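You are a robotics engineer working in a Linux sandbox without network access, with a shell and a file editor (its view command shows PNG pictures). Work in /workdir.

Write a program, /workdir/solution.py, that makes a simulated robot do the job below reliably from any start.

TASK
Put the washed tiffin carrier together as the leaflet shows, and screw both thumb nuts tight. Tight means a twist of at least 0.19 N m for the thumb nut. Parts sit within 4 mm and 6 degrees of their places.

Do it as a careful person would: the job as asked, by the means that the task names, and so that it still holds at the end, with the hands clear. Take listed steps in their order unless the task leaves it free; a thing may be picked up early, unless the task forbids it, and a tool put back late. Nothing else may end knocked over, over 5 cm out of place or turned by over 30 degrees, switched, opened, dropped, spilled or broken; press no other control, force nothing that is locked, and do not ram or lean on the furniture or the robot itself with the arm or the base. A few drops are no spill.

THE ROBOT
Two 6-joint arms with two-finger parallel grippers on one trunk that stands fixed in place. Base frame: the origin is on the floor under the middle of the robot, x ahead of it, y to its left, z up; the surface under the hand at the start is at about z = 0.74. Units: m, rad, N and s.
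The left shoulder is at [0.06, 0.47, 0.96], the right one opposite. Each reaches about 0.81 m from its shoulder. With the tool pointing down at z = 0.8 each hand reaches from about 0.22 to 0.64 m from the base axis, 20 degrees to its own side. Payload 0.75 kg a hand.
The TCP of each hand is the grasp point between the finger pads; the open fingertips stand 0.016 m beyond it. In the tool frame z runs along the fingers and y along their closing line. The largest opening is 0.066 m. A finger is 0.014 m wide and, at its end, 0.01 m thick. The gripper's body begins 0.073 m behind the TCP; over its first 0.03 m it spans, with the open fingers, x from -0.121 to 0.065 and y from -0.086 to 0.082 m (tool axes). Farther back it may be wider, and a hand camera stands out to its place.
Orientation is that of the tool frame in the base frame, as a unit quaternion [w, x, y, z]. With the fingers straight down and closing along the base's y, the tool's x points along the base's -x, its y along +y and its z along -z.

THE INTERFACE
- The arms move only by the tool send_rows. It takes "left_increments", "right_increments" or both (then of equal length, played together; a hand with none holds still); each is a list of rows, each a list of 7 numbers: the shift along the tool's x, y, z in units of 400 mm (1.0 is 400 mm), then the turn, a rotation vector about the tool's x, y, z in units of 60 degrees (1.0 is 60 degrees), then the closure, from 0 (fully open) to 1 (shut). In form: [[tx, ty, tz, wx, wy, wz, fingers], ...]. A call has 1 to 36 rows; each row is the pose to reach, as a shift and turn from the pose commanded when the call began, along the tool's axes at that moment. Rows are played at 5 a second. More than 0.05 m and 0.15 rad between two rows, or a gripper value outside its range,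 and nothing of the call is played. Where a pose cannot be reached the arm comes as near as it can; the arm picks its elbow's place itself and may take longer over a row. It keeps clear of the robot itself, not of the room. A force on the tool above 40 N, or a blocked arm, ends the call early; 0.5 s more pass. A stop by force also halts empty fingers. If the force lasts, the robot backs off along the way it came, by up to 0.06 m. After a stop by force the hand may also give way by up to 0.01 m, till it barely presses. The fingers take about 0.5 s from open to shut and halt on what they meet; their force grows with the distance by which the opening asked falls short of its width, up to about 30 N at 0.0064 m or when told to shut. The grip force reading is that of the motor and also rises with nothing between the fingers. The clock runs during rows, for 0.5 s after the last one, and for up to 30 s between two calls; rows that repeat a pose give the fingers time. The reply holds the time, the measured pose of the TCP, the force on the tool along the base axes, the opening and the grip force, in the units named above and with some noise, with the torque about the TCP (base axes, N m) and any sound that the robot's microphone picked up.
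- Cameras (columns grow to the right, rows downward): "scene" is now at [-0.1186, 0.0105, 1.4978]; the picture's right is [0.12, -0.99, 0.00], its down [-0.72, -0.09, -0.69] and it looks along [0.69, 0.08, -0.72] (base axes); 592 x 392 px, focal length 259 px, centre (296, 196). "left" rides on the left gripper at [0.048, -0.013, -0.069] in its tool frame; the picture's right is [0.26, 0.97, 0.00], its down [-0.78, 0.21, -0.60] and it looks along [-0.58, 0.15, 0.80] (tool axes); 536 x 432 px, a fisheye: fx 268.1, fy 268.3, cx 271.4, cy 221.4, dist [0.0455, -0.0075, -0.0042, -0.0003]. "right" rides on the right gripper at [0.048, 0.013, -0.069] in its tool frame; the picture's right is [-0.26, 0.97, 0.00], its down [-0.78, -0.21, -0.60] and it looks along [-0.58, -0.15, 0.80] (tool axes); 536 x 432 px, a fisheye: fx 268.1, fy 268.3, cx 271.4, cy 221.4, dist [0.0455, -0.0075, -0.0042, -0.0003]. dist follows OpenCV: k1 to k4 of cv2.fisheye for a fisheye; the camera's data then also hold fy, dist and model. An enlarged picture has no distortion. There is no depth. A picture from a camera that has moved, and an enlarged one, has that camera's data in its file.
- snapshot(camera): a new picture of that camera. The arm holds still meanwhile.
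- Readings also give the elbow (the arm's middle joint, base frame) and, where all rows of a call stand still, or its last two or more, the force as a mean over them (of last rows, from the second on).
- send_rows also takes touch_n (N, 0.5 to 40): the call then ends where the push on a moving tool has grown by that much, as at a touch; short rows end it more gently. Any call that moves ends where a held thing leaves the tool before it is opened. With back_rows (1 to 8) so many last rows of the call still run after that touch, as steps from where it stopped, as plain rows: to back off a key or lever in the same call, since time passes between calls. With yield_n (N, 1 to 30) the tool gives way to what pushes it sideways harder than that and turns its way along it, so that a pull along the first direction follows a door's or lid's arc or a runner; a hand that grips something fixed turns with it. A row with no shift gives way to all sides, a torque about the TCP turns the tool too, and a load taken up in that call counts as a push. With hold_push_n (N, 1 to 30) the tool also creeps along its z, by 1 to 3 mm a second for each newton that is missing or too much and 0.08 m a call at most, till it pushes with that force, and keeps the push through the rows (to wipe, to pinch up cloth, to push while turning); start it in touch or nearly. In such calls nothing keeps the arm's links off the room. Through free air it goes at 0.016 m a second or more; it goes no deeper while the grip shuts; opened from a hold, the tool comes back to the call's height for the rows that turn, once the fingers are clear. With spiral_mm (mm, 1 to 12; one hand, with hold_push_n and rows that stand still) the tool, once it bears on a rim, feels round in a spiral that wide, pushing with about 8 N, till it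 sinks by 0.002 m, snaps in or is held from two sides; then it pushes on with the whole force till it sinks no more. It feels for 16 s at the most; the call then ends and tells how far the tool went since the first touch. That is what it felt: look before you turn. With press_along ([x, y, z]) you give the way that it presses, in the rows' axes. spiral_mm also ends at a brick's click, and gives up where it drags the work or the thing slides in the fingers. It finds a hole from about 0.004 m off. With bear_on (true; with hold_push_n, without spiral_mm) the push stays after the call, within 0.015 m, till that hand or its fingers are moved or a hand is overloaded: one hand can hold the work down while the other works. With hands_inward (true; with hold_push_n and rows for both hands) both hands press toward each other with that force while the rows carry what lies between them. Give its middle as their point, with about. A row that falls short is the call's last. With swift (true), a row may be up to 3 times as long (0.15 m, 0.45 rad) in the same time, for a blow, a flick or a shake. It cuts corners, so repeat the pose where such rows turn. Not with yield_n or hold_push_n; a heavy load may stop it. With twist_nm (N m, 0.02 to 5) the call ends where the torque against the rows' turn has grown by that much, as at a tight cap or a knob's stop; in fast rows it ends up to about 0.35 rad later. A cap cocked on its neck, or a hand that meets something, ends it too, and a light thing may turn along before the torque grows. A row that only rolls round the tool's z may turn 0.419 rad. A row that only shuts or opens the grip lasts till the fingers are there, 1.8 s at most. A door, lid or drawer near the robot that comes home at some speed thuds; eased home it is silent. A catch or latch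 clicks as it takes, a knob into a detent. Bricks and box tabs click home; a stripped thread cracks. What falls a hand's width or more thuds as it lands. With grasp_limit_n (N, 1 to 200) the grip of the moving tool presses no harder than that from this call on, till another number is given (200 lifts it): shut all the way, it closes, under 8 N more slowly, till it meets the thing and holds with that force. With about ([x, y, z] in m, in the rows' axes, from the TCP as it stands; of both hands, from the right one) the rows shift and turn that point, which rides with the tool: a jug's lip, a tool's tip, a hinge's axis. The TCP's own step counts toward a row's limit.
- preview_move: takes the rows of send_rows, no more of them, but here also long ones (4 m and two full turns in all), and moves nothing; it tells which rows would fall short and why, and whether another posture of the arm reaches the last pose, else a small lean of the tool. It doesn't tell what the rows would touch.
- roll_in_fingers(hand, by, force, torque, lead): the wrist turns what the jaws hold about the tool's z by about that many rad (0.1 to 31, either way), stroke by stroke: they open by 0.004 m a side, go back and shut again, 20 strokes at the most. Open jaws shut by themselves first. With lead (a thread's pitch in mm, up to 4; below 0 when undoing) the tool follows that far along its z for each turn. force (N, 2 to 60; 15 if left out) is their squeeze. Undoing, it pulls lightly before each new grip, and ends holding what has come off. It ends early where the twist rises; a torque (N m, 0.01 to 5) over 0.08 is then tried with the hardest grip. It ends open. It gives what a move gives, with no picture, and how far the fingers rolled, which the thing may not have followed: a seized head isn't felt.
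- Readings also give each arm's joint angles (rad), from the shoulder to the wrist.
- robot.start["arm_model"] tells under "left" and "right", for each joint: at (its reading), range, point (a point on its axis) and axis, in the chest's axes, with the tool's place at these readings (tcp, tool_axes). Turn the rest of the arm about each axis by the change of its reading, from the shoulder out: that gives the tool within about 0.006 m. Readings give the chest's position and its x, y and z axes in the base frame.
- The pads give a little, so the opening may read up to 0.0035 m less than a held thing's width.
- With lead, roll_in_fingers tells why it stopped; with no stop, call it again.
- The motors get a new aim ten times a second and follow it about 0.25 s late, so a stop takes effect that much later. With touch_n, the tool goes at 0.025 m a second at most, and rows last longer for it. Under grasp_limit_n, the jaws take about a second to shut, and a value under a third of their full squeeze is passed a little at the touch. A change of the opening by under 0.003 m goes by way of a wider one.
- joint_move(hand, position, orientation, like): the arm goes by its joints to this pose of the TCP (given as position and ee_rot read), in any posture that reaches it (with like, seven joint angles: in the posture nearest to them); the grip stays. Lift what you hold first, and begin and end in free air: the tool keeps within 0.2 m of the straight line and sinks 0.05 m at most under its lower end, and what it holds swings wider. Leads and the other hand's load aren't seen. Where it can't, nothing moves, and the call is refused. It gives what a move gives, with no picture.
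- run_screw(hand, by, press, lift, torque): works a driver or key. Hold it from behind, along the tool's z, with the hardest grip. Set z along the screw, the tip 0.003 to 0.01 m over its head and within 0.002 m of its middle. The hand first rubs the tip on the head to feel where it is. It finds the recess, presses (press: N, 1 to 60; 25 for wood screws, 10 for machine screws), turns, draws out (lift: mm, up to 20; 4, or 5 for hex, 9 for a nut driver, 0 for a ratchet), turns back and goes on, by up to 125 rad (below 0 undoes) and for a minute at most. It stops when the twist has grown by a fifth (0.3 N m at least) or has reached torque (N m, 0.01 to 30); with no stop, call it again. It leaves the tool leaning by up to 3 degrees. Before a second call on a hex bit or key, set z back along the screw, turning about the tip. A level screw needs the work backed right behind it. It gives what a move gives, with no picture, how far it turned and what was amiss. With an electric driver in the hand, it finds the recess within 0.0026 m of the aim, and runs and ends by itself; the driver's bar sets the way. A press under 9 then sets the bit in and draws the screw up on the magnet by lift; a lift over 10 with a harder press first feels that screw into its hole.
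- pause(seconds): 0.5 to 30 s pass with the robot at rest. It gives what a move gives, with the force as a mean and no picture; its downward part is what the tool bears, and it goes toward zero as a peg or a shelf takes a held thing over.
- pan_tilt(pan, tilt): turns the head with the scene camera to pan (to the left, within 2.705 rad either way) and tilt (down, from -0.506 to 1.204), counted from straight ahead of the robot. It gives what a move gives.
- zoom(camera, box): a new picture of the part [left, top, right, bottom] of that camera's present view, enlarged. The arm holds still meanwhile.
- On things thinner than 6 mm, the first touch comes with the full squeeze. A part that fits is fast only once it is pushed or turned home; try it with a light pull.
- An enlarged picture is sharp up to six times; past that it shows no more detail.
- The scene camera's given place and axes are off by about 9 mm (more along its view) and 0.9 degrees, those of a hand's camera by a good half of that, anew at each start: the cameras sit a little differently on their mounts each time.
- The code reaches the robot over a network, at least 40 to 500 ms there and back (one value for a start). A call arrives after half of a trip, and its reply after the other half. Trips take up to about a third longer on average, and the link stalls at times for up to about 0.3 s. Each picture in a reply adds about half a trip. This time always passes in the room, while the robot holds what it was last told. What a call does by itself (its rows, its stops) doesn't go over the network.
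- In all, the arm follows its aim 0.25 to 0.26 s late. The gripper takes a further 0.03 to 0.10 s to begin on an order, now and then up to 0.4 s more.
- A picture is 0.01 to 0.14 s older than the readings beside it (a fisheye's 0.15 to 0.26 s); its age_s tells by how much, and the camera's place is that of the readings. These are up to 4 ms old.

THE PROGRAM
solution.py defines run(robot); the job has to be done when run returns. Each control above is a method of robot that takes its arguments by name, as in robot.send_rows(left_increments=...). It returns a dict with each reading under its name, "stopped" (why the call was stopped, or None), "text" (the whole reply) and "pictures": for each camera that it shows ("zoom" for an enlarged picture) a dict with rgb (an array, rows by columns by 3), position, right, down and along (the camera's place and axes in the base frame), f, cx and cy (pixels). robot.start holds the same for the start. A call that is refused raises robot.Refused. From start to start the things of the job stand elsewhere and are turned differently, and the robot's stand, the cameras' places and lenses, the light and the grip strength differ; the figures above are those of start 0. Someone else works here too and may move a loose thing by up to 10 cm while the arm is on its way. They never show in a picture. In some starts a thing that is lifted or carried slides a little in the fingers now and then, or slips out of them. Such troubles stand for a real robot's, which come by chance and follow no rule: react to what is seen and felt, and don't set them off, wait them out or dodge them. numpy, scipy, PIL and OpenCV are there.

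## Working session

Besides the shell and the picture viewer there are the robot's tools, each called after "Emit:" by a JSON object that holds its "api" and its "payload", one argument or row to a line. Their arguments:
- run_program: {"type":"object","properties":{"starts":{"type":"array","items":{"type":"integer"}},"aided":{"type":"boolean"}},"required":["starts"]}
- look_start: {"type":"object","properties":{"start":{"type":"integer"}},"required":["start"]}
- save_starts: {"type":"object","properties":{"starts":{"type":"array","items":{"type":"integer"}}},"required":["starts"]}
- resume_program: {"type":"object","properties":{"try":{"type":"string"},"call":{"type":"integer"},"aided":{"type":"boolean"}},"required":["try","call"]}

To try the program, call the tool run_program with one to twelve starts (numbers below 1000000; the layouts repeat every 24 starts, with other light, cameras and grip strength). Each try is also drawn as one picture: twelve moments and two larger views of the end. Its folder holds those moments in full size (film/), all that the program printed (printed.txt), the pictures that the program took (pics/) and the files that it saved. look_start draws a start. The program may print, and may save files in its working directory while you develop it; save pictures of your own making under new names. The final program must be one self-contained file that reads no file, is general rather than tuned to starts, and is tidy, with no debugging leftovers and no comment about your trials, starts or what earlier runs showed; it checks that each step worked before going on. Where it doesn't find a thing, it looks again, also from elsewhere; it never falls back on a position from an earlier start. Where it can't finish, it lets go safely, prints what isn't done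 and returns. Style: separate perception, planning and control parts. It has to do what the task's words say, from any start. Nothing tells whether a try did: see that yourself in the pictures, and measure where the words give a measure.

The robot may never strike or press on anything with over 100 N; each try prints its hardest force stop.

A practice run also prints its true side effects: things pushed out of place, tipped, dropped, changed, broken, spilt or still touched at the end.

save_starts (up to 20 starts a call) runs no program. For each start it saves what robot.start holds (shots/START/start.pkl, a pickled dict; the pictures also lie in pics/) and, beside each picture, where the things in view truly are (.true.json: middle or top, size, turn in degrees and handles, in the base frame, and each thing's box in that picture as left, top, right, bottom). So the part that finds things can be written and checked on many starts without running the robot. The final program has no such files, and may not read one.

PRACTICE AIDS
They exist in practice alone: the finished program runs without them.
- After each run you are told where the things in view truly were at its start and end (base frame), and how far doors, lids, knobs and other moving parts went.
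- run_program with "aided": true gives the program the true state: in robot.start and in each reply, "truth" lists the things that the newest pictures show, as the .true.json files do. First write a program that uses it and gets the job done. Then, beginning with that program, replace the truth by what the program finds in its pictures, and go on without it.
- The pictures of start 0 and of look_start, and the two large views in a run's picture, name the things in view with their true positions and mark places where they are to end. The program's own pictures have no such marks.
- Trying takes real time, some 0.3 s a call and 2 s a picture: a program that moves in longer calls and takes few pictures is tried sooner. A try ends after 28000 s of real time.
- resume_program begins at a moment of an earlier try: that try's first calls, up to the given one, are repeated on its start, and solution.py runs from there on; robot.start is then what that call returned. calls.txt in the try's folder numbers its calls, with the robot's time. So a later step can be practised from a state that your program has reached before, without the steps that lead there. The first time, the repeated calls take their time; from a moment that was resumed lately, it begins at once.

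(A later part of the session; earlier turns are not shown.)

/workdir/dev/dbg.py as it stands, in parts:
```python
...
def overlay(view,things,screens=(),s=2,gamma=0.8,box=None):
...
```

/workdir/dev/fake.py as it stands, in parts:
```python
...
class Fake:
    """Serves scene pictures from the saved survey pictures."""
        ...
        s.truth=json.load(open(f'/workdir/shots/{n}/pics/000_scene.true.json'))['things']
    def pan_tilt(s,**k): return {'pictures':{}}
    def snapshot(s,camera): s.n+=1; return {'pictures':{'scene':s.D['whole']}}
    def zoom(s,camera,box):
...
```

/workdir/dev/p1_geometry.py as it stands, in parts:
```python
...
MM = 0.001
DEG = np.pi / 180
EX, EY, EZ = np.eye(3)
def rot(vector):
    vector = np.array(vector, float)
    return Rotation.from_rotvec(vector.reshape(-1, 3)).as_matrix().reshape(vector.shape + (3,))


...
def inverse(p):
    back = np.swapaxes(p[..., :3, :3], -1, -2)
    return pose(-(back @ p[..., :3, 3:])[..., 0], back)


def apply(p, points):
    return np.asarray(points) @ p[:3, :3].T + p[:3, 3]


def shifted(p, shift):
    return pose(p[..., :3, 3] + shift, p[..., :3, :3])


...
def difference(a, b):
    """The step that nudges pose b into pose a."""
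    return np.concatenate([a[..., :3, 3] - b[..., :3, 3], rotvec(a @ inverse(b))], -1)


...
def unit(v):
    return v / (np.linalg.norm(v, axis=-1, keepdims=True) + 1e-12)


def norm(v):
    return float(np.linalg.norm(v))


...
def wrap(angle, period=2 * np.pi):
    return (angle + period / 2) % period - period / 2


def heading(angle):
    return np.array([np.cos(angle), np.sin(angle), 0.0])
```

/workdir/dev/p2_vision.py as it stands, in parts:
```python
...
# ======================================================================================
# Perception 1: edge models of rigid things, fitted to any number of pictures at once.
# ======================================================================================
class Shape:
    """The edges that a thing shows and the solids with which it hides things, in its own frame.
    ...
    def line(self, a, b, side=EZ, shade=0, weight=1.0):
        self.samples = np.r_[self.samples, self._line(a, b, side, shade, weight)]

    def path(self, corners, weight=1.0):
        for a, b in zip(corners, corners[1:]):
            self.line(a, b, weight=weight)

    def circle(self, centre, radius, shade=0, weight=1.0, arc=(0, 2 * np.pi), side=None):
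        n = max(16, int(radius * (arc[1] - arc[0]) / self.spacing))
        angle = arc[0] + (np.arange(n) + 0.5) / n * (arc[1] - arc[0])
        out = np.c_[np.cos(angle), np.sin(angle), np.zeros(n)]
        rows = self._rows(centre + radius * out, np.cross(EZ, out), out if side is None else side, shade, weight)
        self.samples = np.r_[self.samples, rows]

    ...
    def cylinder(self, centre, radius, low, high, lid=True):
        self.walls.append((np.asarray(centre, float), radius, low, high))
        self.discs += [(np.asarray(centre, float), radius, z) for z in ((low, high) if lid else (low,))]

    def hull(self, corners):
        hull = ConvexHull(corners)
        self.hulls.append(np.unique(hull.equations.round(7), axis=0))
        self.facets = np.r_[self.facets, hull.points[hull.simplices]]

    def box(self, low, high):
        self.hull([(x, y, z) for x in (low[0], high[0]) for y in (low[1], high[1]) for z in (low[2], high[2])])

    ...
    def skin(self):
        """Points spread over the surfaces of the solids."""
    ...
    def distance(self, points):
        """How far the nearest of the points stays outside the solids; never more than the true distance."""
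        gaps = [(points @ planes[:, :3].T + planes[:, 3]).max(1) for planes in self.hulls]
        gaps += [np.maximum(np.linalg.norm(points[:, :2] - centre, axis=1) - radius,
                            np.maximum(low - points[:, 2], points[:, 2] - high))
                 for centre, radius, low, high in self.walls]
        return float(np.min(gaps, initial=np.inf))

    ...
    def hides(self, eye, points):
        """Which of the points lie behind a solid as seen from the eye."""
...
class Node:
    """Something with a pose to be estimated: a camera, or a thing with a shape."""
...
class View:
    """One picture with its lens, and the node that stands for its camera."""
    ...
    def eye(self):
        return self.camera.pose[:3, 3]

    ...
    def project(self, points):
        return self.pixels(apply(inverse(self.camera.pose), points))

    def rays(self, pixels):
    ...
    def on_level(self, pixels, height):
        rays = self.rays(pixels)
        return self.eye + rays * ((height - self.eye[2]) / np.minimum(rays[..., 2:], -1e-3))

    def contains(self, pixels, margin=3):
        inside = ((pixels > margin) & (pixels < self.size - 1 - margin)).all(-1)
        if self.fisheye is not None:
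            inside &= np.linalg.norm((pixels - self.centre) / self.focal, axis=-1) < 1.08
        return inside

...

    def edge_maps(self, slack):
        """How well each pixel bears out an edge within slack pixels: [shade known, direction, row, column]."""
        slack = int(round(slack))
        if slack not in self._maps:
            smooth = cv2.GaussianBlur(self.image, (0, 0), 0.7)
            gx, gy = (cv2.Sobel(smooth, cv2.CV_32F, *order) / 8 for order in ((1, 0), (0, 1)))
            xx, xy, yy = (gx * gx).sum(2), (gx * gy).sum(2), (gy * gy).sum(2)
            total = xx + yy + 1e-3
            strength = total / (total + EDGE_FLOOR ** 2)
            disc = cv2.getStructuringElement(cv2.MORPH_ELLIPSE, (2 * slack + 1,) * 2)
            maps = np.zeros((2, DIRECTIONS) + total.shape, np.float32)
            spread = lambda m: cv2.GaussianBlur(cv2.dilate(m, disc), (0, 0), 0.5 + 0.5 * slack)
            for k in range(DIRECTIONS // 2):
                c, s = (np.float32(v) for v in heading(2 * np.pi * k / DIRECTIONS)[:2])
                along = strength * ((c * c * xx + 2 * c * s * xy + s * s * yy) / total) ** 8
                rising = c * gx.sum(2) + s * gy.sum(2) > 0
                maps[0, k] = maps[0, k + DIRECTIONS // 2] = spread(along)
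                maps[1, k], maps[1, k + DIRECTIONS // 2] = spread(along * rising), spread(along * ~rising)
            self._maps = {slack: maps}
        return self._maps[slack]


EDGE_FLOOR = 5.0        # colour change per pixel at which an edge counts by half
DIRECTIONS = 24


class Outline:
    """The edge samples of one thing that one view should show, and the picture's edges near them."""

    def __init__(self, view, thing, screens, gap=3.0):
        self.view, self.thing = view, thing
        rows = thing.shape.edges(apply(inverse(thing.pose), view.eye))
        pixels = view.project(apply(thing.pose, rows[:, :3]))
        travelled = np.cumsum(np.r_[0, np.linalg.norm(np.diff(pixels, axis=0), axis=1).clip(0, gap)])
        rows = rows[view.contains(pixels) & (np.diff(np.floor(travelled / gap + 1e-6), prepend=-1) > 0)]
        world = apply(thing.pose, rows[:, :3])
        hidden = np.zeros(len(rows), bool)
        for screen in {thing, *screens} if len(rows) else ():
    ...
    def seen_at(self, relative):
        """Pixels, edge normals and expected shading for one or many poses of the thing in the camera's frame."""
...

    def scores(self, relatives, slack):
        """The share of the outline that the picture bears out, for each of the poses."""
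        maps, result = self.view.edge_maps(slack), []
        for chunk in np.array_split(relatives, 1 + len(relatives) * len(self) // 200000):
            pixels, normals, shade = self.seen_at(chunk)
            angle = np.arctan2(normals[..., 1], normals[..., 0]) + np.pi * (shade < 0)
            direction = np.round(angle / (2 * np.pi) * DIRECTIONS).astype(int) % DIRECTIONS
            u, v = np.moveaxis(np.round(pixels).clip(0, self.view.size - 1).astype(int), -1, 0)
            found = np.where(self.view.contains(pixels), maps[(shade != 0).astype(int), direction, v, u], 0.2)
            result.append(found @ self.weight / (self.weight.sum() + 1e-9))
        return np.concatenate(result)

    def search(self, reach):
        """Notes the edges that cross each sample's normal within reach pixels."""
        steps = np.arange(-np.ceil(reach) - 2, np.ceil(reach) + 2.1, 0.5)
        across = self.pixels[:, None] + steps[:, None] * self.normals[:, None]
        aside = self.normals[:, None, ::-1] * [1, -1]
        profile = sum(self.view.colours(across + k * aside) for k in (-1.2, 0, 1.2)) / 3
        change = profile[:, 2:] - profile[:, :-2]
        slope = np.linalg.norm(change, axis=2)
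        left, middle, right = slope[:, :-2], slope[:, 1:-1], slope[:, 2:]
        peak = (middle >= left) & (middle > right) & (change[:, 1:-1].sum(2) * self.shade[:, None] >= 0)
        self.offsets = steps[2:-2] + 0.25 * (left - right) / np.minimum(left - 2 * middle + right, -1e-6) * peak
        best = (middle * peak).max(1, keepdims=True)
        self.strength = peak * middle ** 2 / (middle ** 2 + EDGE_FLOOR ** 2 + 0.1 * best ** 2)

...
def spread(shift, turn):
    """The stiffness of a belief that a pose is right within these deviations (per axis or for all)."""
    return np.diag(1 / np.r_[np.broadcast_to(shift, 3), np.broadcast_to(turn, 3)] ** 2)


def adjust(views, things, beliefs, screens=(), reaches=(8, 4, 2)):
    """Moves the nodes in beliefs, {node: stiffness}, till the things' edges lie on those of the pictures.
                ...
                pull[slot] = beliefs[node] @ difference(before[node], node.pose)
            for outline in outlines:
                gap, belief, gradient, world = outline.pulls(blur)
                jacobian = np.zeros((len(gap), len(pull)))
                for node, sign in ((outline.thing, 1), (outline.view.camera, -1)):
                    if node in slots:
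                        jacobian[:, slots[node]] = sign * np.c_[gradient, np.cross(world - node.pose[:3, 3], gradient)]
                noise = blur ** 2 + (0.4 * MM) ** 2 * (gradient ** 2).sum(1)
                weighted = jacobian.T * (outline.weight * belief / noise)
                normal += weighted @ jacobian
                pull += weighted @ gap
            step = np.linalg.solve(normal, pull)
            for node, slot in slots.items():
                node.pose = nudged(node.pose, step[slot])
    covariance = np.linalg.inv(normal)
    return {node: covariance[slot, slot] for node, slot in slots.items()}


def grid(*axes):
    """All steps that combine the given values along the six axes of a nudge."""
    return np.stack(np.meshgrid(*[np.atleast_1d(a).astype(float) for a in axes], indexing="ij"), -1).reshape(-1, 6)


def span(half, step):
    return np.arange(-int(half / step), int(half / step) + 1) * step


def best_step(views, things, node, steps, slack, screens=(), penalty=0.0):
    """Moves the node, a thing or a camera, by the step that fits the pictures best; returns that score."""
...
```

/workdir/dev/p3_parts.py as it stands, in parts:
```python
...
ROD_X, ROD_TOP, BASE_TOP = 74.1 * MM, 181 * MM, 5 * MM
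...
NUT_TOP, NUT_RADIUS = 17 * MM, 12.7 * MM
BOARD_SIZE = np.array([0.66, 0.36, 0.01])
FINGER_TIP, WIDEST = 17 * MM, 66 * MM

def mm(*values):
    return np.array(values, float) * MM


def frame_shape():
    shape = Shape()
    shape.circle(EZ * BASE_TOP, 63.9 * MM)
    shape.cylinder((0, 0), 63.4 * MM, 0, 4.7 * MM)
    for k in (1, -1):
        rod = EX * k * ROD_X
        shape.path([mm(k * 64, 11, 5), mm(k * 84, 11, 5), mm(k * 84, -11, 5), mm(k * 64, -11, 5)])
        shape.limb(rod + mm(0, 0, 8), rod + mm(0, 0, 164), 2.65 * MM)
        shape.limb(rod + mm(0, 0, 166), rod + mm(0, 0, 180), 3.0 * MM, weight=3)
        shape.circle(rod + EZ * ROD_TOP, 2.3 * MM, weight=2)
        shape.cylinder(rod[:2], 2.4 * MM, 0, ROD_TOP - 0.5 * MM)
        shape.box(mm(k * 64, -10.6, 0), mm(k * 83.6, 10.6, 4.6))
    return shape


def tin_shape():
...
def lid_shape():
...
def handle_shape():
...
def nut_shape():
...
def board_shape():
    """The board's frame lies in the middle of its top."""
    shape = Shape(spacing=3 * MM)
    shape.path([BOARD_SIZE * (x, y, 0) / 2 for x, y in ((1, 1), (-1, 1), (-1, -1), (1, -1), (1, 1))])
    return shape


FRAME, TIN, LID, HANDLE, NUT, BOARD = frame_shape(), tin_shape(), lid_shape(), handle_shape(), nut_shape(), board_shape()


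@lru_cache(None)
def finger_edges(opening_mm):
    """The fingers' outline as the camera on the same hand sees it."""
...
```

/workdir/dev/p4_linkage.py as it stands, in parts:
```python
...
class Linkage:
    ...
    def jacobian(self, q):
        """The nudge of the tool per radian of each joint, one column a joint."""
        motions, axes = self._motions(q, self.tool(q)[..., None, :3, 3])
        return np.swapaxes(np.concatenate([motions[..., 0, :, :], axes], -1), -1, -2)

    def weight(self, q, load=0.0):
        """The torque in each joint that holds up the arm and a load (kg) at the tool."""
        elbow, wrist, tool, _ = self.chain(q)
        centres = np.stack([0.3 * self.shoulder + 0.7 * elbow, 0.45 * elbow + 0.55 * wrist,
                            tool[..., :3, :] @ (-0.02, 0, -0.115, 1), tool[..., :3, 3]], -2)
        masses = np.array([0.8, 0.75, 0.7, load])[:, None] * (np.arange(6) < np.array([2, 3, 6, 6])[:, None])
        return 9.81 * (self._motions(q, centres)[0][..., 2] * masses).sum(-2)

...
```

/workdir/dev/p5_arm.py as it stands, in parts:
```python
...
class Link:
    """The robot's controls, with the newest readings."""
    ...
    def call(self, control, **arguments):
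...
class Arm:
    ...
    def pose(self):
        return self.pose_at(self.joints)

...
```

View /workdir/tmp/m.png

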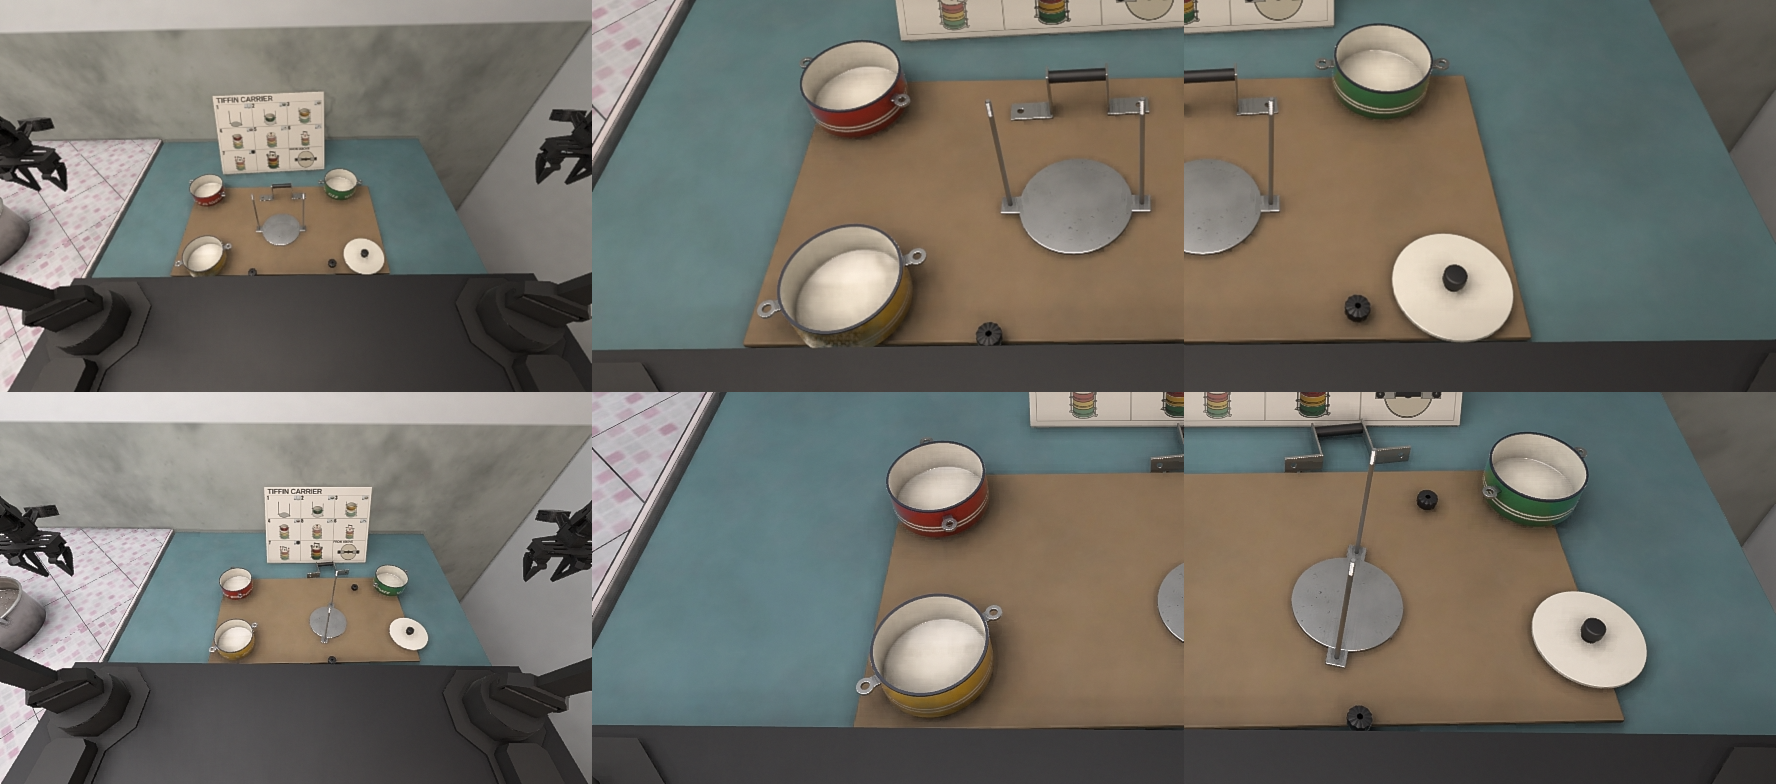

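```bash
cd /workdir/dev; python3 - <<'E'
import re
s=open('p2_vision.py').read()
old=s[s.index('    def edge_maps(self, slack):'):s.index('EDGE_FLOOR = 5.0')]
new='''    def edge_maps(self, slack):
        """How well each pixel bears out an edge within slack pixels: [shade known, direction, row, column]."""
        slack = int(round(slack))
        if slack not in self._maps:
            smooth = cv2.GaussianBlur(self.image, (0, 0), 0.7)
            gx, gy = (cv2.Sobel(smooth, cv2.CV_32F, *order) / 8 for order in ((1, 0), (0, 1)))
            xx, xy, yy = (gx * gx).sum(2), (gx * gy).sum(2), (gy * gy).sum(2)
            gx, gy, total = gx.sum(2), gy.sum(2), xx + yy + 1e-3
            strength = 255 * total / (total + EDGE_FLOOR ** 2)
            disc = cv2.getStructuringElement(cv2.MORPH_ELLIPSE, (2 * slack + 1,) * 2)
            widened = lambda m: cv2.GaussianBlur(cv2.dilate(m, disc), (0, 0), 0.5 + 0.5 * slack)
            maps = np.zeros((2, DIRECTIONS) + total.shape, np.uint8)
            for k in range(DIRECTIONS // 2):
                c, s = (np.float32(v) for v in heading(2 * np.pi * k / DIRECTIONS)[:2])
                along = (strength * ((c * c * xx + 2 * c * s * xy + s * s * yy) / total) ** 8).astype(np.uint8)
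                rising = c * gx + s * gy > 0
                maps[0, k] = maps[0, k + DIRECTIONS // 2] = widened(along)
                maps[1, k], maps[1, k + DIRECTIONS // 2] = widened(along * rising), widened(along * ~rising)
            maps[:, :, [0, -1]] = maps[:, :, :, [0, -1]] = UNSEEN
            self._maps = {slack: maps}
        return self._maps[slack]

    def blank(self, thing, slack):
        """Takes what the thing covers out of the edge maps."""
        pixels = self.project(apply(thing.pose, thing.shape.skin))
        (left, top), (right, bottom) = np.clip([pixels.min(0) - 12, pixels.max(0) + 12], 0, self.size).astype(int)
        if right - left < 2 or bottom - top < 2:
            return
        probes = np.mgrid[top:bottom:2, left:right:2][::-1].transpose(1, 2, 0)
        back = inverse(thing.pose)
        far = apply(back, self.eye + 3 * self.rays(probes).reshape(-1, 3))
        covered = thing.shape.hides(apply(back, self.eye), far).reshape(probes.shape[:2]).astype(np.uint8)
        covered = cv2.dilate(cv2.resize(covered, (right - left, bottom - top)), np.ones((2 * slack + 5,) * 2))
        self.edge_maps(slack)[:, :, top:bottom, left:right][:, :, covered > 0] = UNSEEN


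'''
s=s.replace(old,new).replace("DIRECTIONS = 24\n","DIRECTIONS = 24\nUNSEEN = 50             # what a place counts in the edge maps, out of 255, where it cannot be seen\n")
old=s[s.index('    def scores(self, relatives, slack):'):s.index('    def search(self, reach):')]
new='''    def _agreement(self, slack, pixels, normals, shade):
        angle = np.arctan2(normals[..., 1], normals[..., 0]) + np.pi * (shade < 0)
        direction = np.round(angle / (2 * np.pi) * DIRECTIONS).astype(int) % DIRECTIONS
        u, v = np.moveaxis(np.round(pixels).clip(0, self.view.size - 1).astype(int), -1, 0)
        found = self.view.edge_maps(slack)[(shade != 0).astype(int), direction, v, u]
        return found @ self.weight / (255 * self.weight.sum() + 1e-9)

    def scores(self, relatives, slack):
        """The share of the outline that the picture bears out, for each of the poses."""
        chunks = np.array_split(relatives, 1 + len(relatives) * len(self) // 100000)
        return np.concatenate([self._agreement(slack, *self.seen_at(chunk)) for chunk in chunks])

    def slid(self, shifts, slack):
        """The same for shifts of the whole outline across the picture."""
        return self._agreement(slack, self.pixels + shifts[:, None], self.normals, self.shade)

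'''
s=s.replace(old,new)
s=s.replace('''                weighted = jacobian.T * (outline.weight * belief / noise)
''','''                weight = outline.weight * belief
                weighted = jacobian.T * (weight / noise / (1 + weight.sum() / INDEPENDENT))
''')
s=s.replace("DIRECTIONS = 24\n","DIRECTIONS = 24\nINDEPENDENT = 60        # samples of one outline beyond this many tell little that is new\n",1)
open('p2_vision.py','w').write(s)

s=open('p3_parts.py').read()
old=s[s.index('FRAME, TIN, LID, HANDLE, NUT, BOARD ='):s.index('@lru_cache(None)\ndef finger_edges')]
new='''def leaflet_shape():
    shape = Shape(spacing=3 * MM, mesh=20 * MM)
    middle = LEAFLET_FACE.mean(0)
    for a, b in zip(LEAFLET_FACE, np.roll(LEAFLET_FACE, 1, 0)):
        shape.line(a, b, side=unit(middle - (a + b) / 2), shade=1)
    inset = LEAFLET_FACE * (1, 0.99, 0.99) + mm(2, 0, 0)
    shape.hull(np.r_[inset, [mm(x, y, 0) for x in (-94, 96) for y in (208, -208)]])
    return shape


def trunk_shape():
    shape = Shape(mesh=20 * MM)
    shape.box((0.08, -0.56, 0.72), (TRUNK_FRONT, 0.56, TRUNK_TOP))
    return shape


class Kind:
    """A sort of part. Its rests are the poses in which it lies still on a level spot at the origin,
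    each with the turn after which it looks the same again (0 if it is round)."""

    def __init__(self, name, shape, *rests):
        self.name, self.shape, self.rests = name, shape, rests

    def stances(self, step):
        """The rests at all their turns."""
        return np.concatenate([pose(rotation=rot(np.outer(np.arange(0, period - 1e-6, step) if period else [0], EZ))) @ rest
                               for rest, period in self.rests])


def on_side(angle, height, shift):
    return pose((0, shift, height), rot(EX * angle))


FRAME = Kind("frame", frame_shape(), (pose(), np.pi))
TIN = Kind("tin", tin_shape(), (pose(), np.pi))
LID = Kind("lid", lid_shape(), (pose(), 0))
HANDLE = Kind("handle", handle_shape(), (pose(), np.pi), (on_side(90 * DEG, 13 * MM, 30 * MM), 2 * np.pi))
NUT = Kind("nut", nut_shape(), (pose(), 0), (on_side(90 * DEG, NUT_RADIUS, 11 * MM), 2 * np.pi))


'''
s=s.replace(old,new)
s=s.replace("BOARD_SIZE = np.array([0.66, 0.36, 0.01])\n","""BOARD_SIZE = np.array([0.36, 0.66, 0.01])
TABLE_TOP, TRUNK_FRONT, TRUNK_TOP = 0.74, 0.15, 0.89
LEAFLET_FACE = np.array([(-0.0965, 0.21, 0.009), (-0.0965, -0.21, 0.009), (0.056, -0.21, 0.265), (0.056, 0.21, 0.265)])
""")
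open('p3_parts.py','w').write(s)
E
cat > p6_scene.py <<'E'
from p3_parts import *  #DEV
from itertools import permutations

# ======================================================================================
# Perception 3: what lies where. The scene camera, set level by the board, gives the frame
# in which everything is placed.
# ======================================================================================


class Part(Node):
    """One part of the carrier; its pose is None until it has been found."""

    def __init__(self, kind):
        super().__init__(None, kind.shape)
        self.kind, self.name, self.hue = kind, kind.name, None


class Scene:
    def __init__(self):
        self.trunk = Node(pose(), trunk_shape())
        self.board, self.leaflet = Node(None, board_shape()), Node(None, leaflet_shape())
        self.frame, self.lid, self.handle = Part(FRAME), Part(LID), Part(HANDLE)
        self.tins, self.nuts = [Part(TIN) for _ in range(3)], [Part(NUT) for _ in range(2)]
        self.parts = [*self.tins, self.lid, self.frame, self.handle, *self.nuts]

    def solids(self, *left_out):
        return [node for node in (self.trunk, self.leaflet, *self.parts) if node.pose is not None and node not in left_out]

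    def board_margin(self, points):
        """How far inside the board's rim the points lie."""
        return (BOARD_SIZE[:2] / 2 - np.abs(apply(inverse(self.board.pose), points)[..., :2])).min(-1)

    def level(self, points, margin=0.0):
        """The height of the board or the table under the points."""
        return TABLE_TOP + BOARD_SIZE[2] * (self.board_margin(points) > -margin)

    def resting_belief(self, part):
        """A part lies flat, unless it reaches over the board's rim."""
        margins = self.board_margin(apply(part.pose, part.shape.skin))
        if margins.min() > 0 or margins.max() < 0 or self.board_margin(part.pose[:3, 3]) > 0.015:
            return spread((0.02, 0.02, 1 * MM), np.array([1, 1, 20]) * DEG)
        return spread((0.02, 0.02, 5 * MM), np.array([6, 6, 20]) * DEG)

    def overlaps(self, part):
        """Whether the part, as placed, would run through something else."""
        middle = apply(part.pose, part.shape.skin.mean(0))
        return any(clearance(part, other) < -3 * MM or
                   (isinstance(other, Part) and norm((other.pose[:3, 3] - middle)[:2]) < 0.6 * other.shape.radius
                    and other.kind in (TIN, LID, NUT))
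                   for other in self.solids(part))


def clearance(a, b):
    """The gap between two things, or some lower bound of it if they are far apart."""
    far = norm(a.pose[:3, 3] - b.pose[:3, 3]) - a.shape.radius - b.shape.radius
    return far if far > 0.03 else a.shape.distance(apply(inverse(a.pose) @ b.pose, b.shape.skin))


def spots_between(low, high, step):
    counts = np.ceil((np.array(high) - low) / step).astype(int)
    x, y = (low[k] + (np.arange(counts[k]) + 0.5) / counts[k] * (high[k] - low[k]) for k in (0, 1))
    return grid(x, y, 0, 0, 0, 0)[:, :3]


def sweep(view, shape, stances, spots, cell, slack):
    """Slides the shape's outline round each spot in each stance; returns (score, pose), the best first."""
    found, middle = [], shape.skin.mean(0)
    for spot in spots:
        if not view.contains(view.project(spot), margin=-20):
            continue
        offsets = grid(*[span(0.55 * cell, slack / view.scale(spot))] * 2, 0, 0, 0, 0)[:, :3]
        for stance in shifted(stances, spot):
            outline = Outline(view, Node(stance, shape), (), gap=view.scale(spot) * min(shape.radius / 8, 0.012))
            if len(outline) > 12:
                centre = apply(stance, middle)
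                scores = outline.slid(view.project(centre + offsets) - view.project(centre), slack)
                found.append((scores.max(), shifted(stance, offsets[scores.argmax()])))
    return sorted(found, key=lambda entry: -entry[0])


def support(views, thing, screens):
    """The share of the thing's outlines that the pictures bear out, and how much of them there is to see."""
    outlines = [Outline(view, thing, screens) for view in views]
    seen = sum(len(outline) for outline in outlines)
    return sum(outline.support() * len(outline) for outline in outlines) / max(seen, 1), seen


def settle(scene, views, part, screens, any_turn=True):
    """Fits a part that is known within a centimetre or so; returns how well it fits."""
    scale = min(view.scale(part.pose[:3, 3]) for view in views)
    if any_turn and part.kind in (TIN, FRAME):
        adjust(views, [part], {part: spread((0.01, 0.01, 1e-4), 1e-3)}, screens, reaches=(8 * MM * scale, 3 * MM * scale))
        best_step(views, [part], part, grid(span(2 * MM, 2 * MM), span(2 * MM, 2 * MM), 0, 0, 0, span(90 * DEG, DEG)), 2, screens)
    turns = span(9 * DEG, 1.5 * DEG) if part.kind is HANDLE else 0
    best_step(views, [part], part, grid(span(9 * MM, 1.5 * MM), span(9 * MM, 1.5 * MM), 0, 0, 0, turns), 2, screens)
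    adjust(views, [part], {part: scene.resting_belief(part)}, screens, reaches=(5, 3, 2))
    return support(views, part, screens)[0]


def wall_hue(view, tin, screens):
    """The hue of the tin's outside."""
    facing = np.arctan2(*(view.eye - tin.pose[:3, 3])[1::-1])
    points = np.array([tin.pose[:3, 3] + 61 * MM * heading(facing + turn) + EZ * height
                       for turn in span(1.1, 0.05) for height in mm(12, 30, 35, 40)])
    for screen in screens:
        back = inverse(screen.pose)
        points = points[~screen.shape.hides(apply(back, view.eye), apply(back, points))]
    hues = chroma(view.colours(view.project(points)))
    return float(np.angle(np.median(hues.real) + 1j * np.median(hues.imag)))


def chroma(colours):
    """Colours as complex numbers: the angle is the hue and the length the saturation."""
    return colours @ np.exp(2j * np.pi / 3 * np.arange(3)) / (colours.max(-1) + 5)


def stacking_order(view, leaflet, tins):
    """The tins from the bottom up, by which colour is drawn right above which on the leaflet."""
    low_left, low_right, _, high_left = apply(leaflet.pose, LEAFLET_FACE)
    up, across = np.mgrid[0.02:0.98:300j, 0.02:0.98:420j][..., None]
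    colours = view.colours(view.project(low_left + up * (high_left - low_left) + across * (low_right - low_left)))
    drawn = chroma(colours)
    misses = np.abs(wrap(np.angle(drawn)[..., None] - [tin.hue for tin in tins]))
    vivid = (np.abs(drawn) > 0.38) & (misses.min(-1) < 25 * DEG) & (colours.max(-1) > 45)
    patches = [cv2.erode((vivid & (misses.argmin(-1) == k)).astype(np.uint8), np.ones((2, 5))) for k in range(len(tins))]
    above = lambda low, high: sum(int((patches[low][:-rise] & patches[high][rise:]).sum()) for rise in range(2, 10))
    votes = {order: min(above(*pair) for pair in zip(order, order[1:])) for order in permutations(range(len(tins)))}
    best, second = sorted(votes, key=votes.get, reverse=True)[:2]
    print('votes', votes[best], votes[second])  #DEV
    return [tins[k] for k in best] if votes[best] > 2 * votes[second] + 20 else None
E
cat > p7_eyes.py <<'E'
from p5_arm import *  #DEV
from p6_scene import *  #DEV

# ======================================================================================
# Perception 4: taking pictures, and keeping the scene and the arms' true places up to date.
# ======================================================================================

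TABLE_AREA = (0.16, -0.58), (0.78, 0.58)
FITS = {FRAME: 0.55, TIN: 0.55, LID: 0.6, HANDLE: 0.5, NUT: 0.5}       # the least support of a part that is there


class Eyes:
    def __init__(self, link, scene, arms):
        self.link, self.scene, self.arms = link, scene, arms
        self.whole = None

    def screens(self, *left_out):
        return self.scene.solids(*left_out) + [node for arm in self.arms for node in arm.solids()]

    def face_table(self):
        self.link.call("pan_tilt", pan=0.0, tilt=0.85)
        self.whole = View(self.link.call("snapshot", camera="scene")["pictures"]["scene"])

    def _zoom(self, box):
        return self.link.call("zoom", camera="scene", box=[float(edge) for edge in box])["pictures"]["zoom"]

    def close_up(self, *things):
        """An enlarged picture of the things from the head."""
        pixels = self.whole.project(np.concatenate([apply(thing.pose, thing.shape.skin) for thing in things]))
        half = np.minimum(np.maximum(np.ptp(pixels, axis=0) / 2 + 8, self.whole.size / 12), self.whole.size / 2)
        middle = np.clip((pixels.min(0) + pixels.max(0)) / 2, half, self.whole.size - half)
        return View(self._zoom(np.r_[middle - half, middle + half]), self.whole.camera)

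    def overview(self):
        """Two enlarged pictures side by side, which together show the table and the leaflet."""
        side, middle = self.whole.size[0] // 3, self.whole.size[0] // 2
        bottom = int(np.clip(self.whole.project((TRUNK_FRONT, 0, TRUNK_TOP))[1] + 6, side, self.whole.size[1]))
        tiles = [self._zoom((left, bottom - side, left + side, bottom)) for left in (middle - side, middle)]
        return View(dict(tiles[0], rgb=np.hstack([tile["rgb"] for tile in tiles])), self.whole.camera)

    def find_furniture(self, overview):
        """Finds the board and the leaflet, and sets the scene camera level by the board."""
        board, leaflet, camera = self.scene.board, self.scene.leaflet, self.whole.camera
        stances = pose(rotation=rot(np.outer(span(12 * DEG, 2 * DEG), EZ)))
        spots = spots_between((0.3, -0.3), (0.7, 0.3), 0.04) + EZ * (TABLE_TOP + BOARD_SIZE[2])
        board.pose = sweep(self.whole, board.shape, stances, spots, 0.04, 2)[0][1]
        adjust([overview], [board], {board: spread((0.05, 0.05, 1e-4), (1e-4, 1e-4, 0.1)), camera: spread(0.009, DEG)},
               [self.scene.trunk], reaches=(12, 8, 5, 3, 2))
        spots = spots_between((0.6, -0.5), (1.0, 0.5), 0.08) + EZ * TABLE_TOP
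        leaflet.pose = sweep(self.whole, leaflet.shape, stances[::2], spots, 0.08, 2)[0][1]
        adjust([overview], [leaflet], {leaflet: spread((0.05, 0.05, MM), (0.003, 0.003, 0.1))}, reaches=(10, 6, 3, 2))
        return min(support([overview], node, [self.scene.trunk])[0] for node in (board, leaflet))

    def search(self, view, parts, area, closer):
        """Looks for the parts in one picture, and checks each likely place in the pictures that closer(part) takes."""
        slack, checked = 2, []
        for screen in self.screens(*parts):
            view.blank(screen, slack)
        for part in parts:
            part.pose = None
        for kind in dict.fromkeys(part.kind for part in parts):
            wanted = [part for part in parts if part.kind is kind]
            cell = min(0.1, 0.25 * norm(view.eye[2] - TABLE_TOP))
            spots = spots_between(*area, cell)
            spots[:, 2] = self.scene.level(spots)
            stances = kind.stances(12 * DEG if kind is HANDLE else 60 * DEG if kind is NUT else np.pi)
            tried = []
            for score, place in sweep(view, kind.shape, stances, spots, cell, slack):
                if not wanted or score < 0.28 or len(tried) > 6:
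                    break
                part, middle = wanted[0], apply(place, kind.shape.skin.mean(0))
                if any(norm(middle - other) < 0.015 for other in tried):
                    continue
                ray = (middle - view.eye) / (middle - view.eye)[2]
                floor = apply(place, kind.shape.skin)[:, 2].min()
                part.pose = shifted(place, ray * (self.scene.level(middle) - floor))
                if not self.scene.overlaps(part):
                    tried.append(middle)
                    views = closer(part)
                    fit = settle(self.scene, views, part, self.screens(part))
                    print(f'  {kind.name} sweep {score:.2f} fit {fit:.2f}', part.pose[:3, 3].round(3))  #DEV
                    if fit > FITS[kind] and not self.scene.overlaps(part):
                        checked += views
                        view.blank(wanted.pop(0), slack)
                        continue
                part.pose = None
        return checked
E
cat > t_survey.py <<'E'
import sys,time; from fake import *; from p7_eyes import *; from dbg import *
for s in map(int,sys.argv[1:]):
    R=Fake(s); L=Link(R); S=Scene(); E=Eyes(L,S,[]); t=time.time()
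    E.face_table(); ov=E.overview(); f=E.find_furniture(ov); t1=time.time()
    print('start',s,'furn %.2f'%f,S.board.pose[:3,3].round(3),S.leaflet.pose[:3,3].round(3),'cam',fmt(difference(E.whole.camera.pose,E.whole.given)),[ (t['name'][:5],t['centre']) for t in R.truth if 'board' in t['name'] or 'leaf' in t['name']])
    views=E.search(ov,S.parts,TABLE_AREA,lambda p:[E.close_up(p)])
    print(' time %.1f %.1f'%(t1-t,time.time()-t1), 'missing',[p.name for p in S.parts if p.pose is None])
    cv2.imwrite('/workdir/tmp/m.png',overlay(ov,[S.board]+S.solids(S.trunk),[S.trunk],s=1))
E
export OMP_NUM_THREADS=1; python3 t_survey.py 0 15
```

```text
Traceback (most recent call last):
  File "/workdir/dev/t_survey.py", line 4, in <module>
    E.face_table(); ov=E.overview(); f=E.find_furniture(ov); t1=time.time()
                                       ~~~~~~~~~~~~~~~~^^^^
  File "/workdir/dev/p7_eyes.py", line 46, in find_furniture
    board.pose = sweep(self.whole, board.shape, stances, spots, 0.04, 2)[0][1]
                 ~~~~~^^^^^^^^^^^^^^^^^^^^^^^^^^^^^^^^^^^^^^^^^^^^^^^^^^
  File "/workdir/dev/p6_scene.py", line 67, in sweep
    found, middle = [], shape.skin.mean(0)
                        ^^^^^^^^^^
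  File "/workdir/dev/p2_vision.py", line 78, in skin
    points = np.concatenate(points)
ValueError: need at least one array to concatenate
```

```bash
cd /workdir/dev; python3 - <<'E'
s=open('p3_parts.py').read()
s=s.replace("""    shape = Shape(spacing=3 * MM)
    shape.path([BOARD_SIZE * (x, y, 0) / 2 for x, y in ((1, 1), (-1, 1), (-1, -1), (1, -1), (1, 1))])
""","""    shape = Shape(spacing=3 * MM, mesh=0.1)
    shape.path([BOARD_SIZE * (x, y, 0) / 2 for x, y in ((1, 1), (-1, 1), (-1, -1), (1, -1), (1, 1))])
    shape.box(BOARD_SIZE * (-0.49, -0.49, -1), BOARD_SIZE * (0.49, 0.49, -0.1))
""")
open('p3_parts.py','w').write(s)
E
export OMP_NUM_THREADS=1; python3 t_survey.py 0 15
```

```text
start 0 furn 0.78 [0.396 0.059 0.75 ] [0.759 0.106 0.743] cam    0.1   -0.4   -7.8 |  0.84   0.06  -0.05 [('brown', [0.399, 0.065, 0.745]), ('tiffi', [0.767, 0.111, 0.873])]
  tin sweep 0.61 fit 0.82 [0.538 0.339 0.748]
  tin sweep 0.59 fit 0.81 [ 0.56  -0.158  0.748]
  tin sweep 0.49 fit 0.80 [0.261 0.285 0.749]
  lid sweep 0.83 fit 0.79 [ 0.274 -0.202  0.744]
  frame sweep 0.41 fit 0.44 [0.45  0.135 0.75 ]
  frame sweep 0.40 fit 0.43 [ 0.451 -0.015  0.75 ]
  frame sweep 0.34 fit 0.38 [0.265 0.122 0.75 ]
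  frame sweep 0.33 fit 0.39 [0.303 0.135 0.75 ]
  frame sweep 0.32 fit 0.35 [ 0.299 -0.015  0.75 ]
  frame sweep 0.29 fit 0.34 [ 0.267 -0.013  0.75 ]
  handle sweep 0.77 fit 0.82 [0.522 0.059 0.751]
  nut sweep 0.76 fit 0.70 [ 0.245 -0.1    0.75 ]
  nut sweep 0.68 fit 0.76 [0.216 0.14  0.749]
 time 7.7 82.2 missing ['frame']
start 15 furn 0.75 [ 0.411 -0.056  0.75 ] [ 0.778 -0.088  0.744] cam   -0.1    0.1    2.9 | -0.11  -0.19  -0.02 [('brown', [0.401, -0.052, 0.745])]
  tin sweep 0.61 fit 0.82 [ 0.554 -0.364  0.748]
  tin sweep 0.55 fit 0.81 [0.536 0.224 0.748]
  tin sweep 0.55 fit 0.81 [0.297 0.193 0.749]
  lid sweep 0.84 fit 0.74 [ 0.334 -0.38   0.744]
  frame sweep 0.53 fit 0.52 [ 0.234 -0.095  0.75 ]
  frame sweep 0.42 fit 0.46 [ 0.381 -0.104  0.75 ]
  frame sweep 0.37 fit 0.50 [ 0.523 -0.133  0.75 ]
  frame sweep 0.33 fit 0.43 [ 0.374 -0.128  0.75 ]
  frame sweep 0.29 fit 0.39 [0.559 0.58  0.74 ]
  handle sweep 0.59 fit 0.80 [ 0.608 -0.132  0.753]
  nut sweep 0.81 fit 0.67 [ 0.234 -0.112  0.749]
  nut sweep 0.70 fit 0.72 [ 0.532 -0.227  0.75 ]
 time 6.7 69.9 missing ['frame']
```

```bash
cd /workdir/dev; export OMP_NUM_THREADS=1; python3 -m cProfile -s tottime t_survey.py 15 | grep -A16 "function calls" | cut -c1-150
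```

```text
         5848232 function calls (5826334 primitive calls) in 95.819 seconds

   Ordered by: internal time

   ncalls  tottime  percall  cumtime  percall filename:lineno(function)
     7107   19.978    0.003   41.599    0.006 p2_vision.py:269(_agreement)
     7025   14.633    0.002   52.758    0.008 p2_vision.py:281(slid)
    36151   10.787    0.000   10.787    0.000 _methods.py:98(_clip)
    49803    3.807    0.000    3.807    0.000 {method 'astype' of 'numpy.ndarray' objects}
    44781    3.666    0.000    3.666    0.000 p2_vision.py:155(pixels)
    14246    3.520    0.000    3.520    0.000 {method 'round' of 'numpy.ndarray' objects}
   148439    3.464    0.000    3.464    0.000 {method 'reduce' of 'numpy.ufunc' objects}
     7668    2.665    0.000    4.342    0.001 p2_vision.py:104(hides)
      308    2.534    0.008    2.534    0.008 {warpAffine}
    66397    2.135    0.000    2.162    0.000 p1_geometry.py:40(apply)
     7116    1.447    0.000    3.256    0.000 p2_vision.py:197(edge_maps)
     7129    1.433    0.000   23.016    0.003 p2_vision.py:242(__init__)
```

```bash
cd /workdir/dev; python3 - <<'E'
s=open('p2_vision.py').read()
old=s[s.index('    def _agreement(self'):s.index('    def search(self, reach):')]
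new='''    def _cells(self, pixels, normals, shade):
        """Where the samples are to be looked up in the flattened edge maps."""
        angle = np.arctan2(normals[..., 1], normals[..., 0]) + np.pi * (shade < 0)
        layer = np.round(angle / (2 * np.pi) * DIRECTIONS).astype(int) % DIRECTIONS + DIRECTIONS * (shade != 0)
        u, v = np.moveaxis(np.round(pixels).clip(0, self.view.size - 1).astype(int), -1, 0)
        return (layer * self.view.size[1] + v) * self.view.size[0] + u

    def _agreement(self, cells, slack):
        share = self.weight / (255 * self.weight.sum() + 1e-9)
        return self.view.edge_maps(slack).take(cells, mode="clip") @ share.astype(np.float32)

    def scores(self, relatives, slack):
        """The share of the outline that the picture bears out, for each of the poses."""
        chunks = np.array_split(relatives, 1 + len(relatives) * len(self) // 100000)
        return np.concatenate([self._agreement(self._cells(*self.seen_at(chunk)), slack) for chunk in chunks])

    def slid(self, shifts, slack):
        """The same for shifts of the whole outline across the picture."""
        shifts = np.round(shifts).astype(int) @ (1, self.view.size[0])
        return self._agreement(self._cells(self.pixels, self.normals, self.shade) + shifts[:, None], slack)

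'''
s=s.replace(old,new)
s=s.replace('''    def blank(self, thing, slack):
        """Takes what the thing covers out of the edge maps."""
        pixels = self.project(apply(thing.pose, thing.shape.skin))
        (left, top), (right, bottom) = np.clip([pixels.min(0) - 12, pixels.max(0) + 12], 0, self.size).astype(int)
''','''    def window(self, pixels, margin):
        """The corners of the part of the picture that holds the pixels."""
        return np.clip([pixels.min(0) - margin, pixels.max(0) + margin], 0, self.size).astype(int)

    def busy(self, point, radius, slack):
        """Whether edges that run crosswise to each other show near the point."""
        (left, top), (right, bottom) = self.window(self.project(point[None]), radius * self.scale(point))
        strongest = self.edge_maps(slack)[0, :, top:bottom, left:right].max((1, 2), initial=0)
        return np.minimum(strongest, np.roll(strongest, DIRECTIONS // 4)).max() > 2 * UNSEEN

    def blank(self, thing, slack):
        """Takes what the thing covers out of the edge maps."""
        (left, top), (right, bottom) = self.window(self.project(apply(thing.pose, thing.shape.skin)), 12)
''')
open('p2_vision.py','w').write(s)

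s=open('p3_parts.py').read()
s=s.replace('''def frame_shape():
    shape = Shape()
    shape.circle(EZ * BASE_TOP, 63.9 * MM)
    shape.cylinder((0, 0), 63.4 * MM, 0, 4.7 * MM)
''','''def base_shape():
    shape = Shape()
    shape.circle(EZ * BASE_TOP, 63.9 * MM)
    shape.cylinder((0, 0), 63.4 * MM, 0, 4.7 * MM)
    return shape


def frame_shape():
    shape = base_shape()
''')
s=s.replace('''    each with the turn after which it looks the same again (0 if it is round)."""

    def __init__(self, name, shape, *rests):
        self.name, self.shape, self.rests = name, shape, rests
''','''    each with the turn after which it looks the same again (0 if it is round). It is sought by its mark."""

    def __init__(self, name, shape, *rests, mark=None):
        self.name, self.shape, self.rests, self.mark = name, shape, rests, mark or shape
''')
s=s.replace('frame_shape(), (pose(), np.pi))','frame_shape(), (pose(), np.pi), mark=base_shape())')
open('p3_parts.py','w').write(s)

s=open('p6_scene.py').read()
old=s[s.index('def sweep('):s.index('def support(')]
new='''def sweep(view, shape, stances, spots, cell, slack):
    """Slides the shape's outline round each spot in each stance; returns (score, stance, spot), the best first."""
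    found, middle = [], shape.skin.mean(0)
    for spot in spots:
        if not view.busy(spot, 0.55 * cell + shape.radius, slack):
            continue
        offsets = grid(*[span(0.55 * cell, slack / view.scale(spot))] * 2, 0, 0, 0, 0)[:, :3]
        centre = spot + EZ * middle[2]
        shifts = view.project(centre + offsets) - view.project(centre)
        for stance in stances:
            thing = Node(shifted(stance, spot), shape)
            outline = Outline(view, thing, (), gap=view.scale(spot) * min(shape.radius / 8, 0.02))
            if len(outline) > 12:
                scores = outline.slid(shifts, slack)
                found.append((scores.max(), stance, spot + offsets[scores.argmax()]))
    return sorted(found, key=lambda entry: -entry[0])


'''
s=s.replace(old,new); open('p6_scene.py','w').write(s)

s=open('p7_eyes.py').read()
s=s.replace("span(12 * DEG, 2 * DEG)","span(12 * DEG, 3 * DEG)").replace("(0.7, 0.3), 0.04)","(0.7, 0.3), 0.06)")
s=s.replace("sweep(self.whole, board.shape, stances, spots, 0.04, 2)[0][1]","shifted(*sweep(self.whole, board.shape, stances, spots, 0.06, 2)[0][1:])")
s=s.replace("sweep(self.whole, leaflet.shape, stances[::2], spots, 0.08, 2)[0][1]","shifted(*sweep(self.whole, leaflet.shape, stances, spots, 0.1, 2)[0][1:])").replace("(1.0, 0.5), 0.08)","(1.0, 0.5), 0.1)")
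s=s.replace("for score, place in sweep(view, kind.shape,","for score, stance, spot in sweep(view, kind.mark,")
old=s[s.index("                part, middle = wanted[0]"):s.index("                if not self.scene.overlaps(part):")]
new='''                if any(norm(spot - other) < 0.015 for other in tried):
                    continue
                part = wanted[0]
                part.pose = shifted(stance, view.on_level(view.project(spot), self.scene.level(spot)))
'''
s=s.replace(old,new).replace("tried.append(middle)","tried.append(spot)")
open('p7_eyes.py','w').write(s)
E
export OMP_NUM_THREADS=1; python3 t_survey.py 0 15
```

```text
start 0 furn 0.78 [0.396 0.059 0.75 ] [0.759 0.105 0.743] cam    0.3   -0.5   -7.8 |  0.83   0.06  -0.06 [('brown', [0.399, 0.065, 0.745]), ('tiffi', [0.767, 0.111, 0.873])]
  tin sweep 0.61 fit 0.82 [0.536 0.337 0.75 ]
  tin sweep 0.59 fit 0.82 [ 0.558 -0.158  0.751]
  tin sweep 0.46 fit 0.80 [0.26  0.284 0.751]
  lid sweep 0.83 fit 0.81 [ 0.271 -0.201  0.75 ]
  frame sweep 0.83 fit 0.83 [0.376 0.059 0.751]
  handle sweep 0.75 fit 0.82 [0.522 0.059 0.751]
  nut sweep 0.76 fit 0.70 [ 0.245 -0.1    0.75 ]
  nut sweep 0.68 fit 0.75 [0.216 0.139 0.75 ]
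 time 2.8 25.7 missing []
start 15 furn 0.75 [ 0.411 -0.057  0.75 ] [ 0.778 -0.088  0.744] cam   -0.1   -0.1    2.9 | -0.11  -0.19  -0.04 [('brown', [0.401, -0.052, 0.745])]
  tin sweep 0.60 fit 0.81 [ 0.551 -0.363  0.75 ]
  tin sweep 0.56 fit 0.82 [0.534 0.223 0.751]
  tin sweep 0.55 fit 0.82 [0.296 0.192 0.751]
  lid sweep 0.84 fit 0.80 [ 0.328 -0.375  0.753]
  frame sweep 0.86 fit 0.82 [ 0.379 -0.113  0.75 ]
  handle sweep 0.55 fit 0.81 [ 0.608 -0.133  0.753]
  nut sweep 0.80 fit 0.67 [ 0.234 -0.112  0.749]
  nut sweep 0.70 fit 0.72 [ 0.532 -0.227  0.75 ]
 time 3.3 22.3 missing []
```

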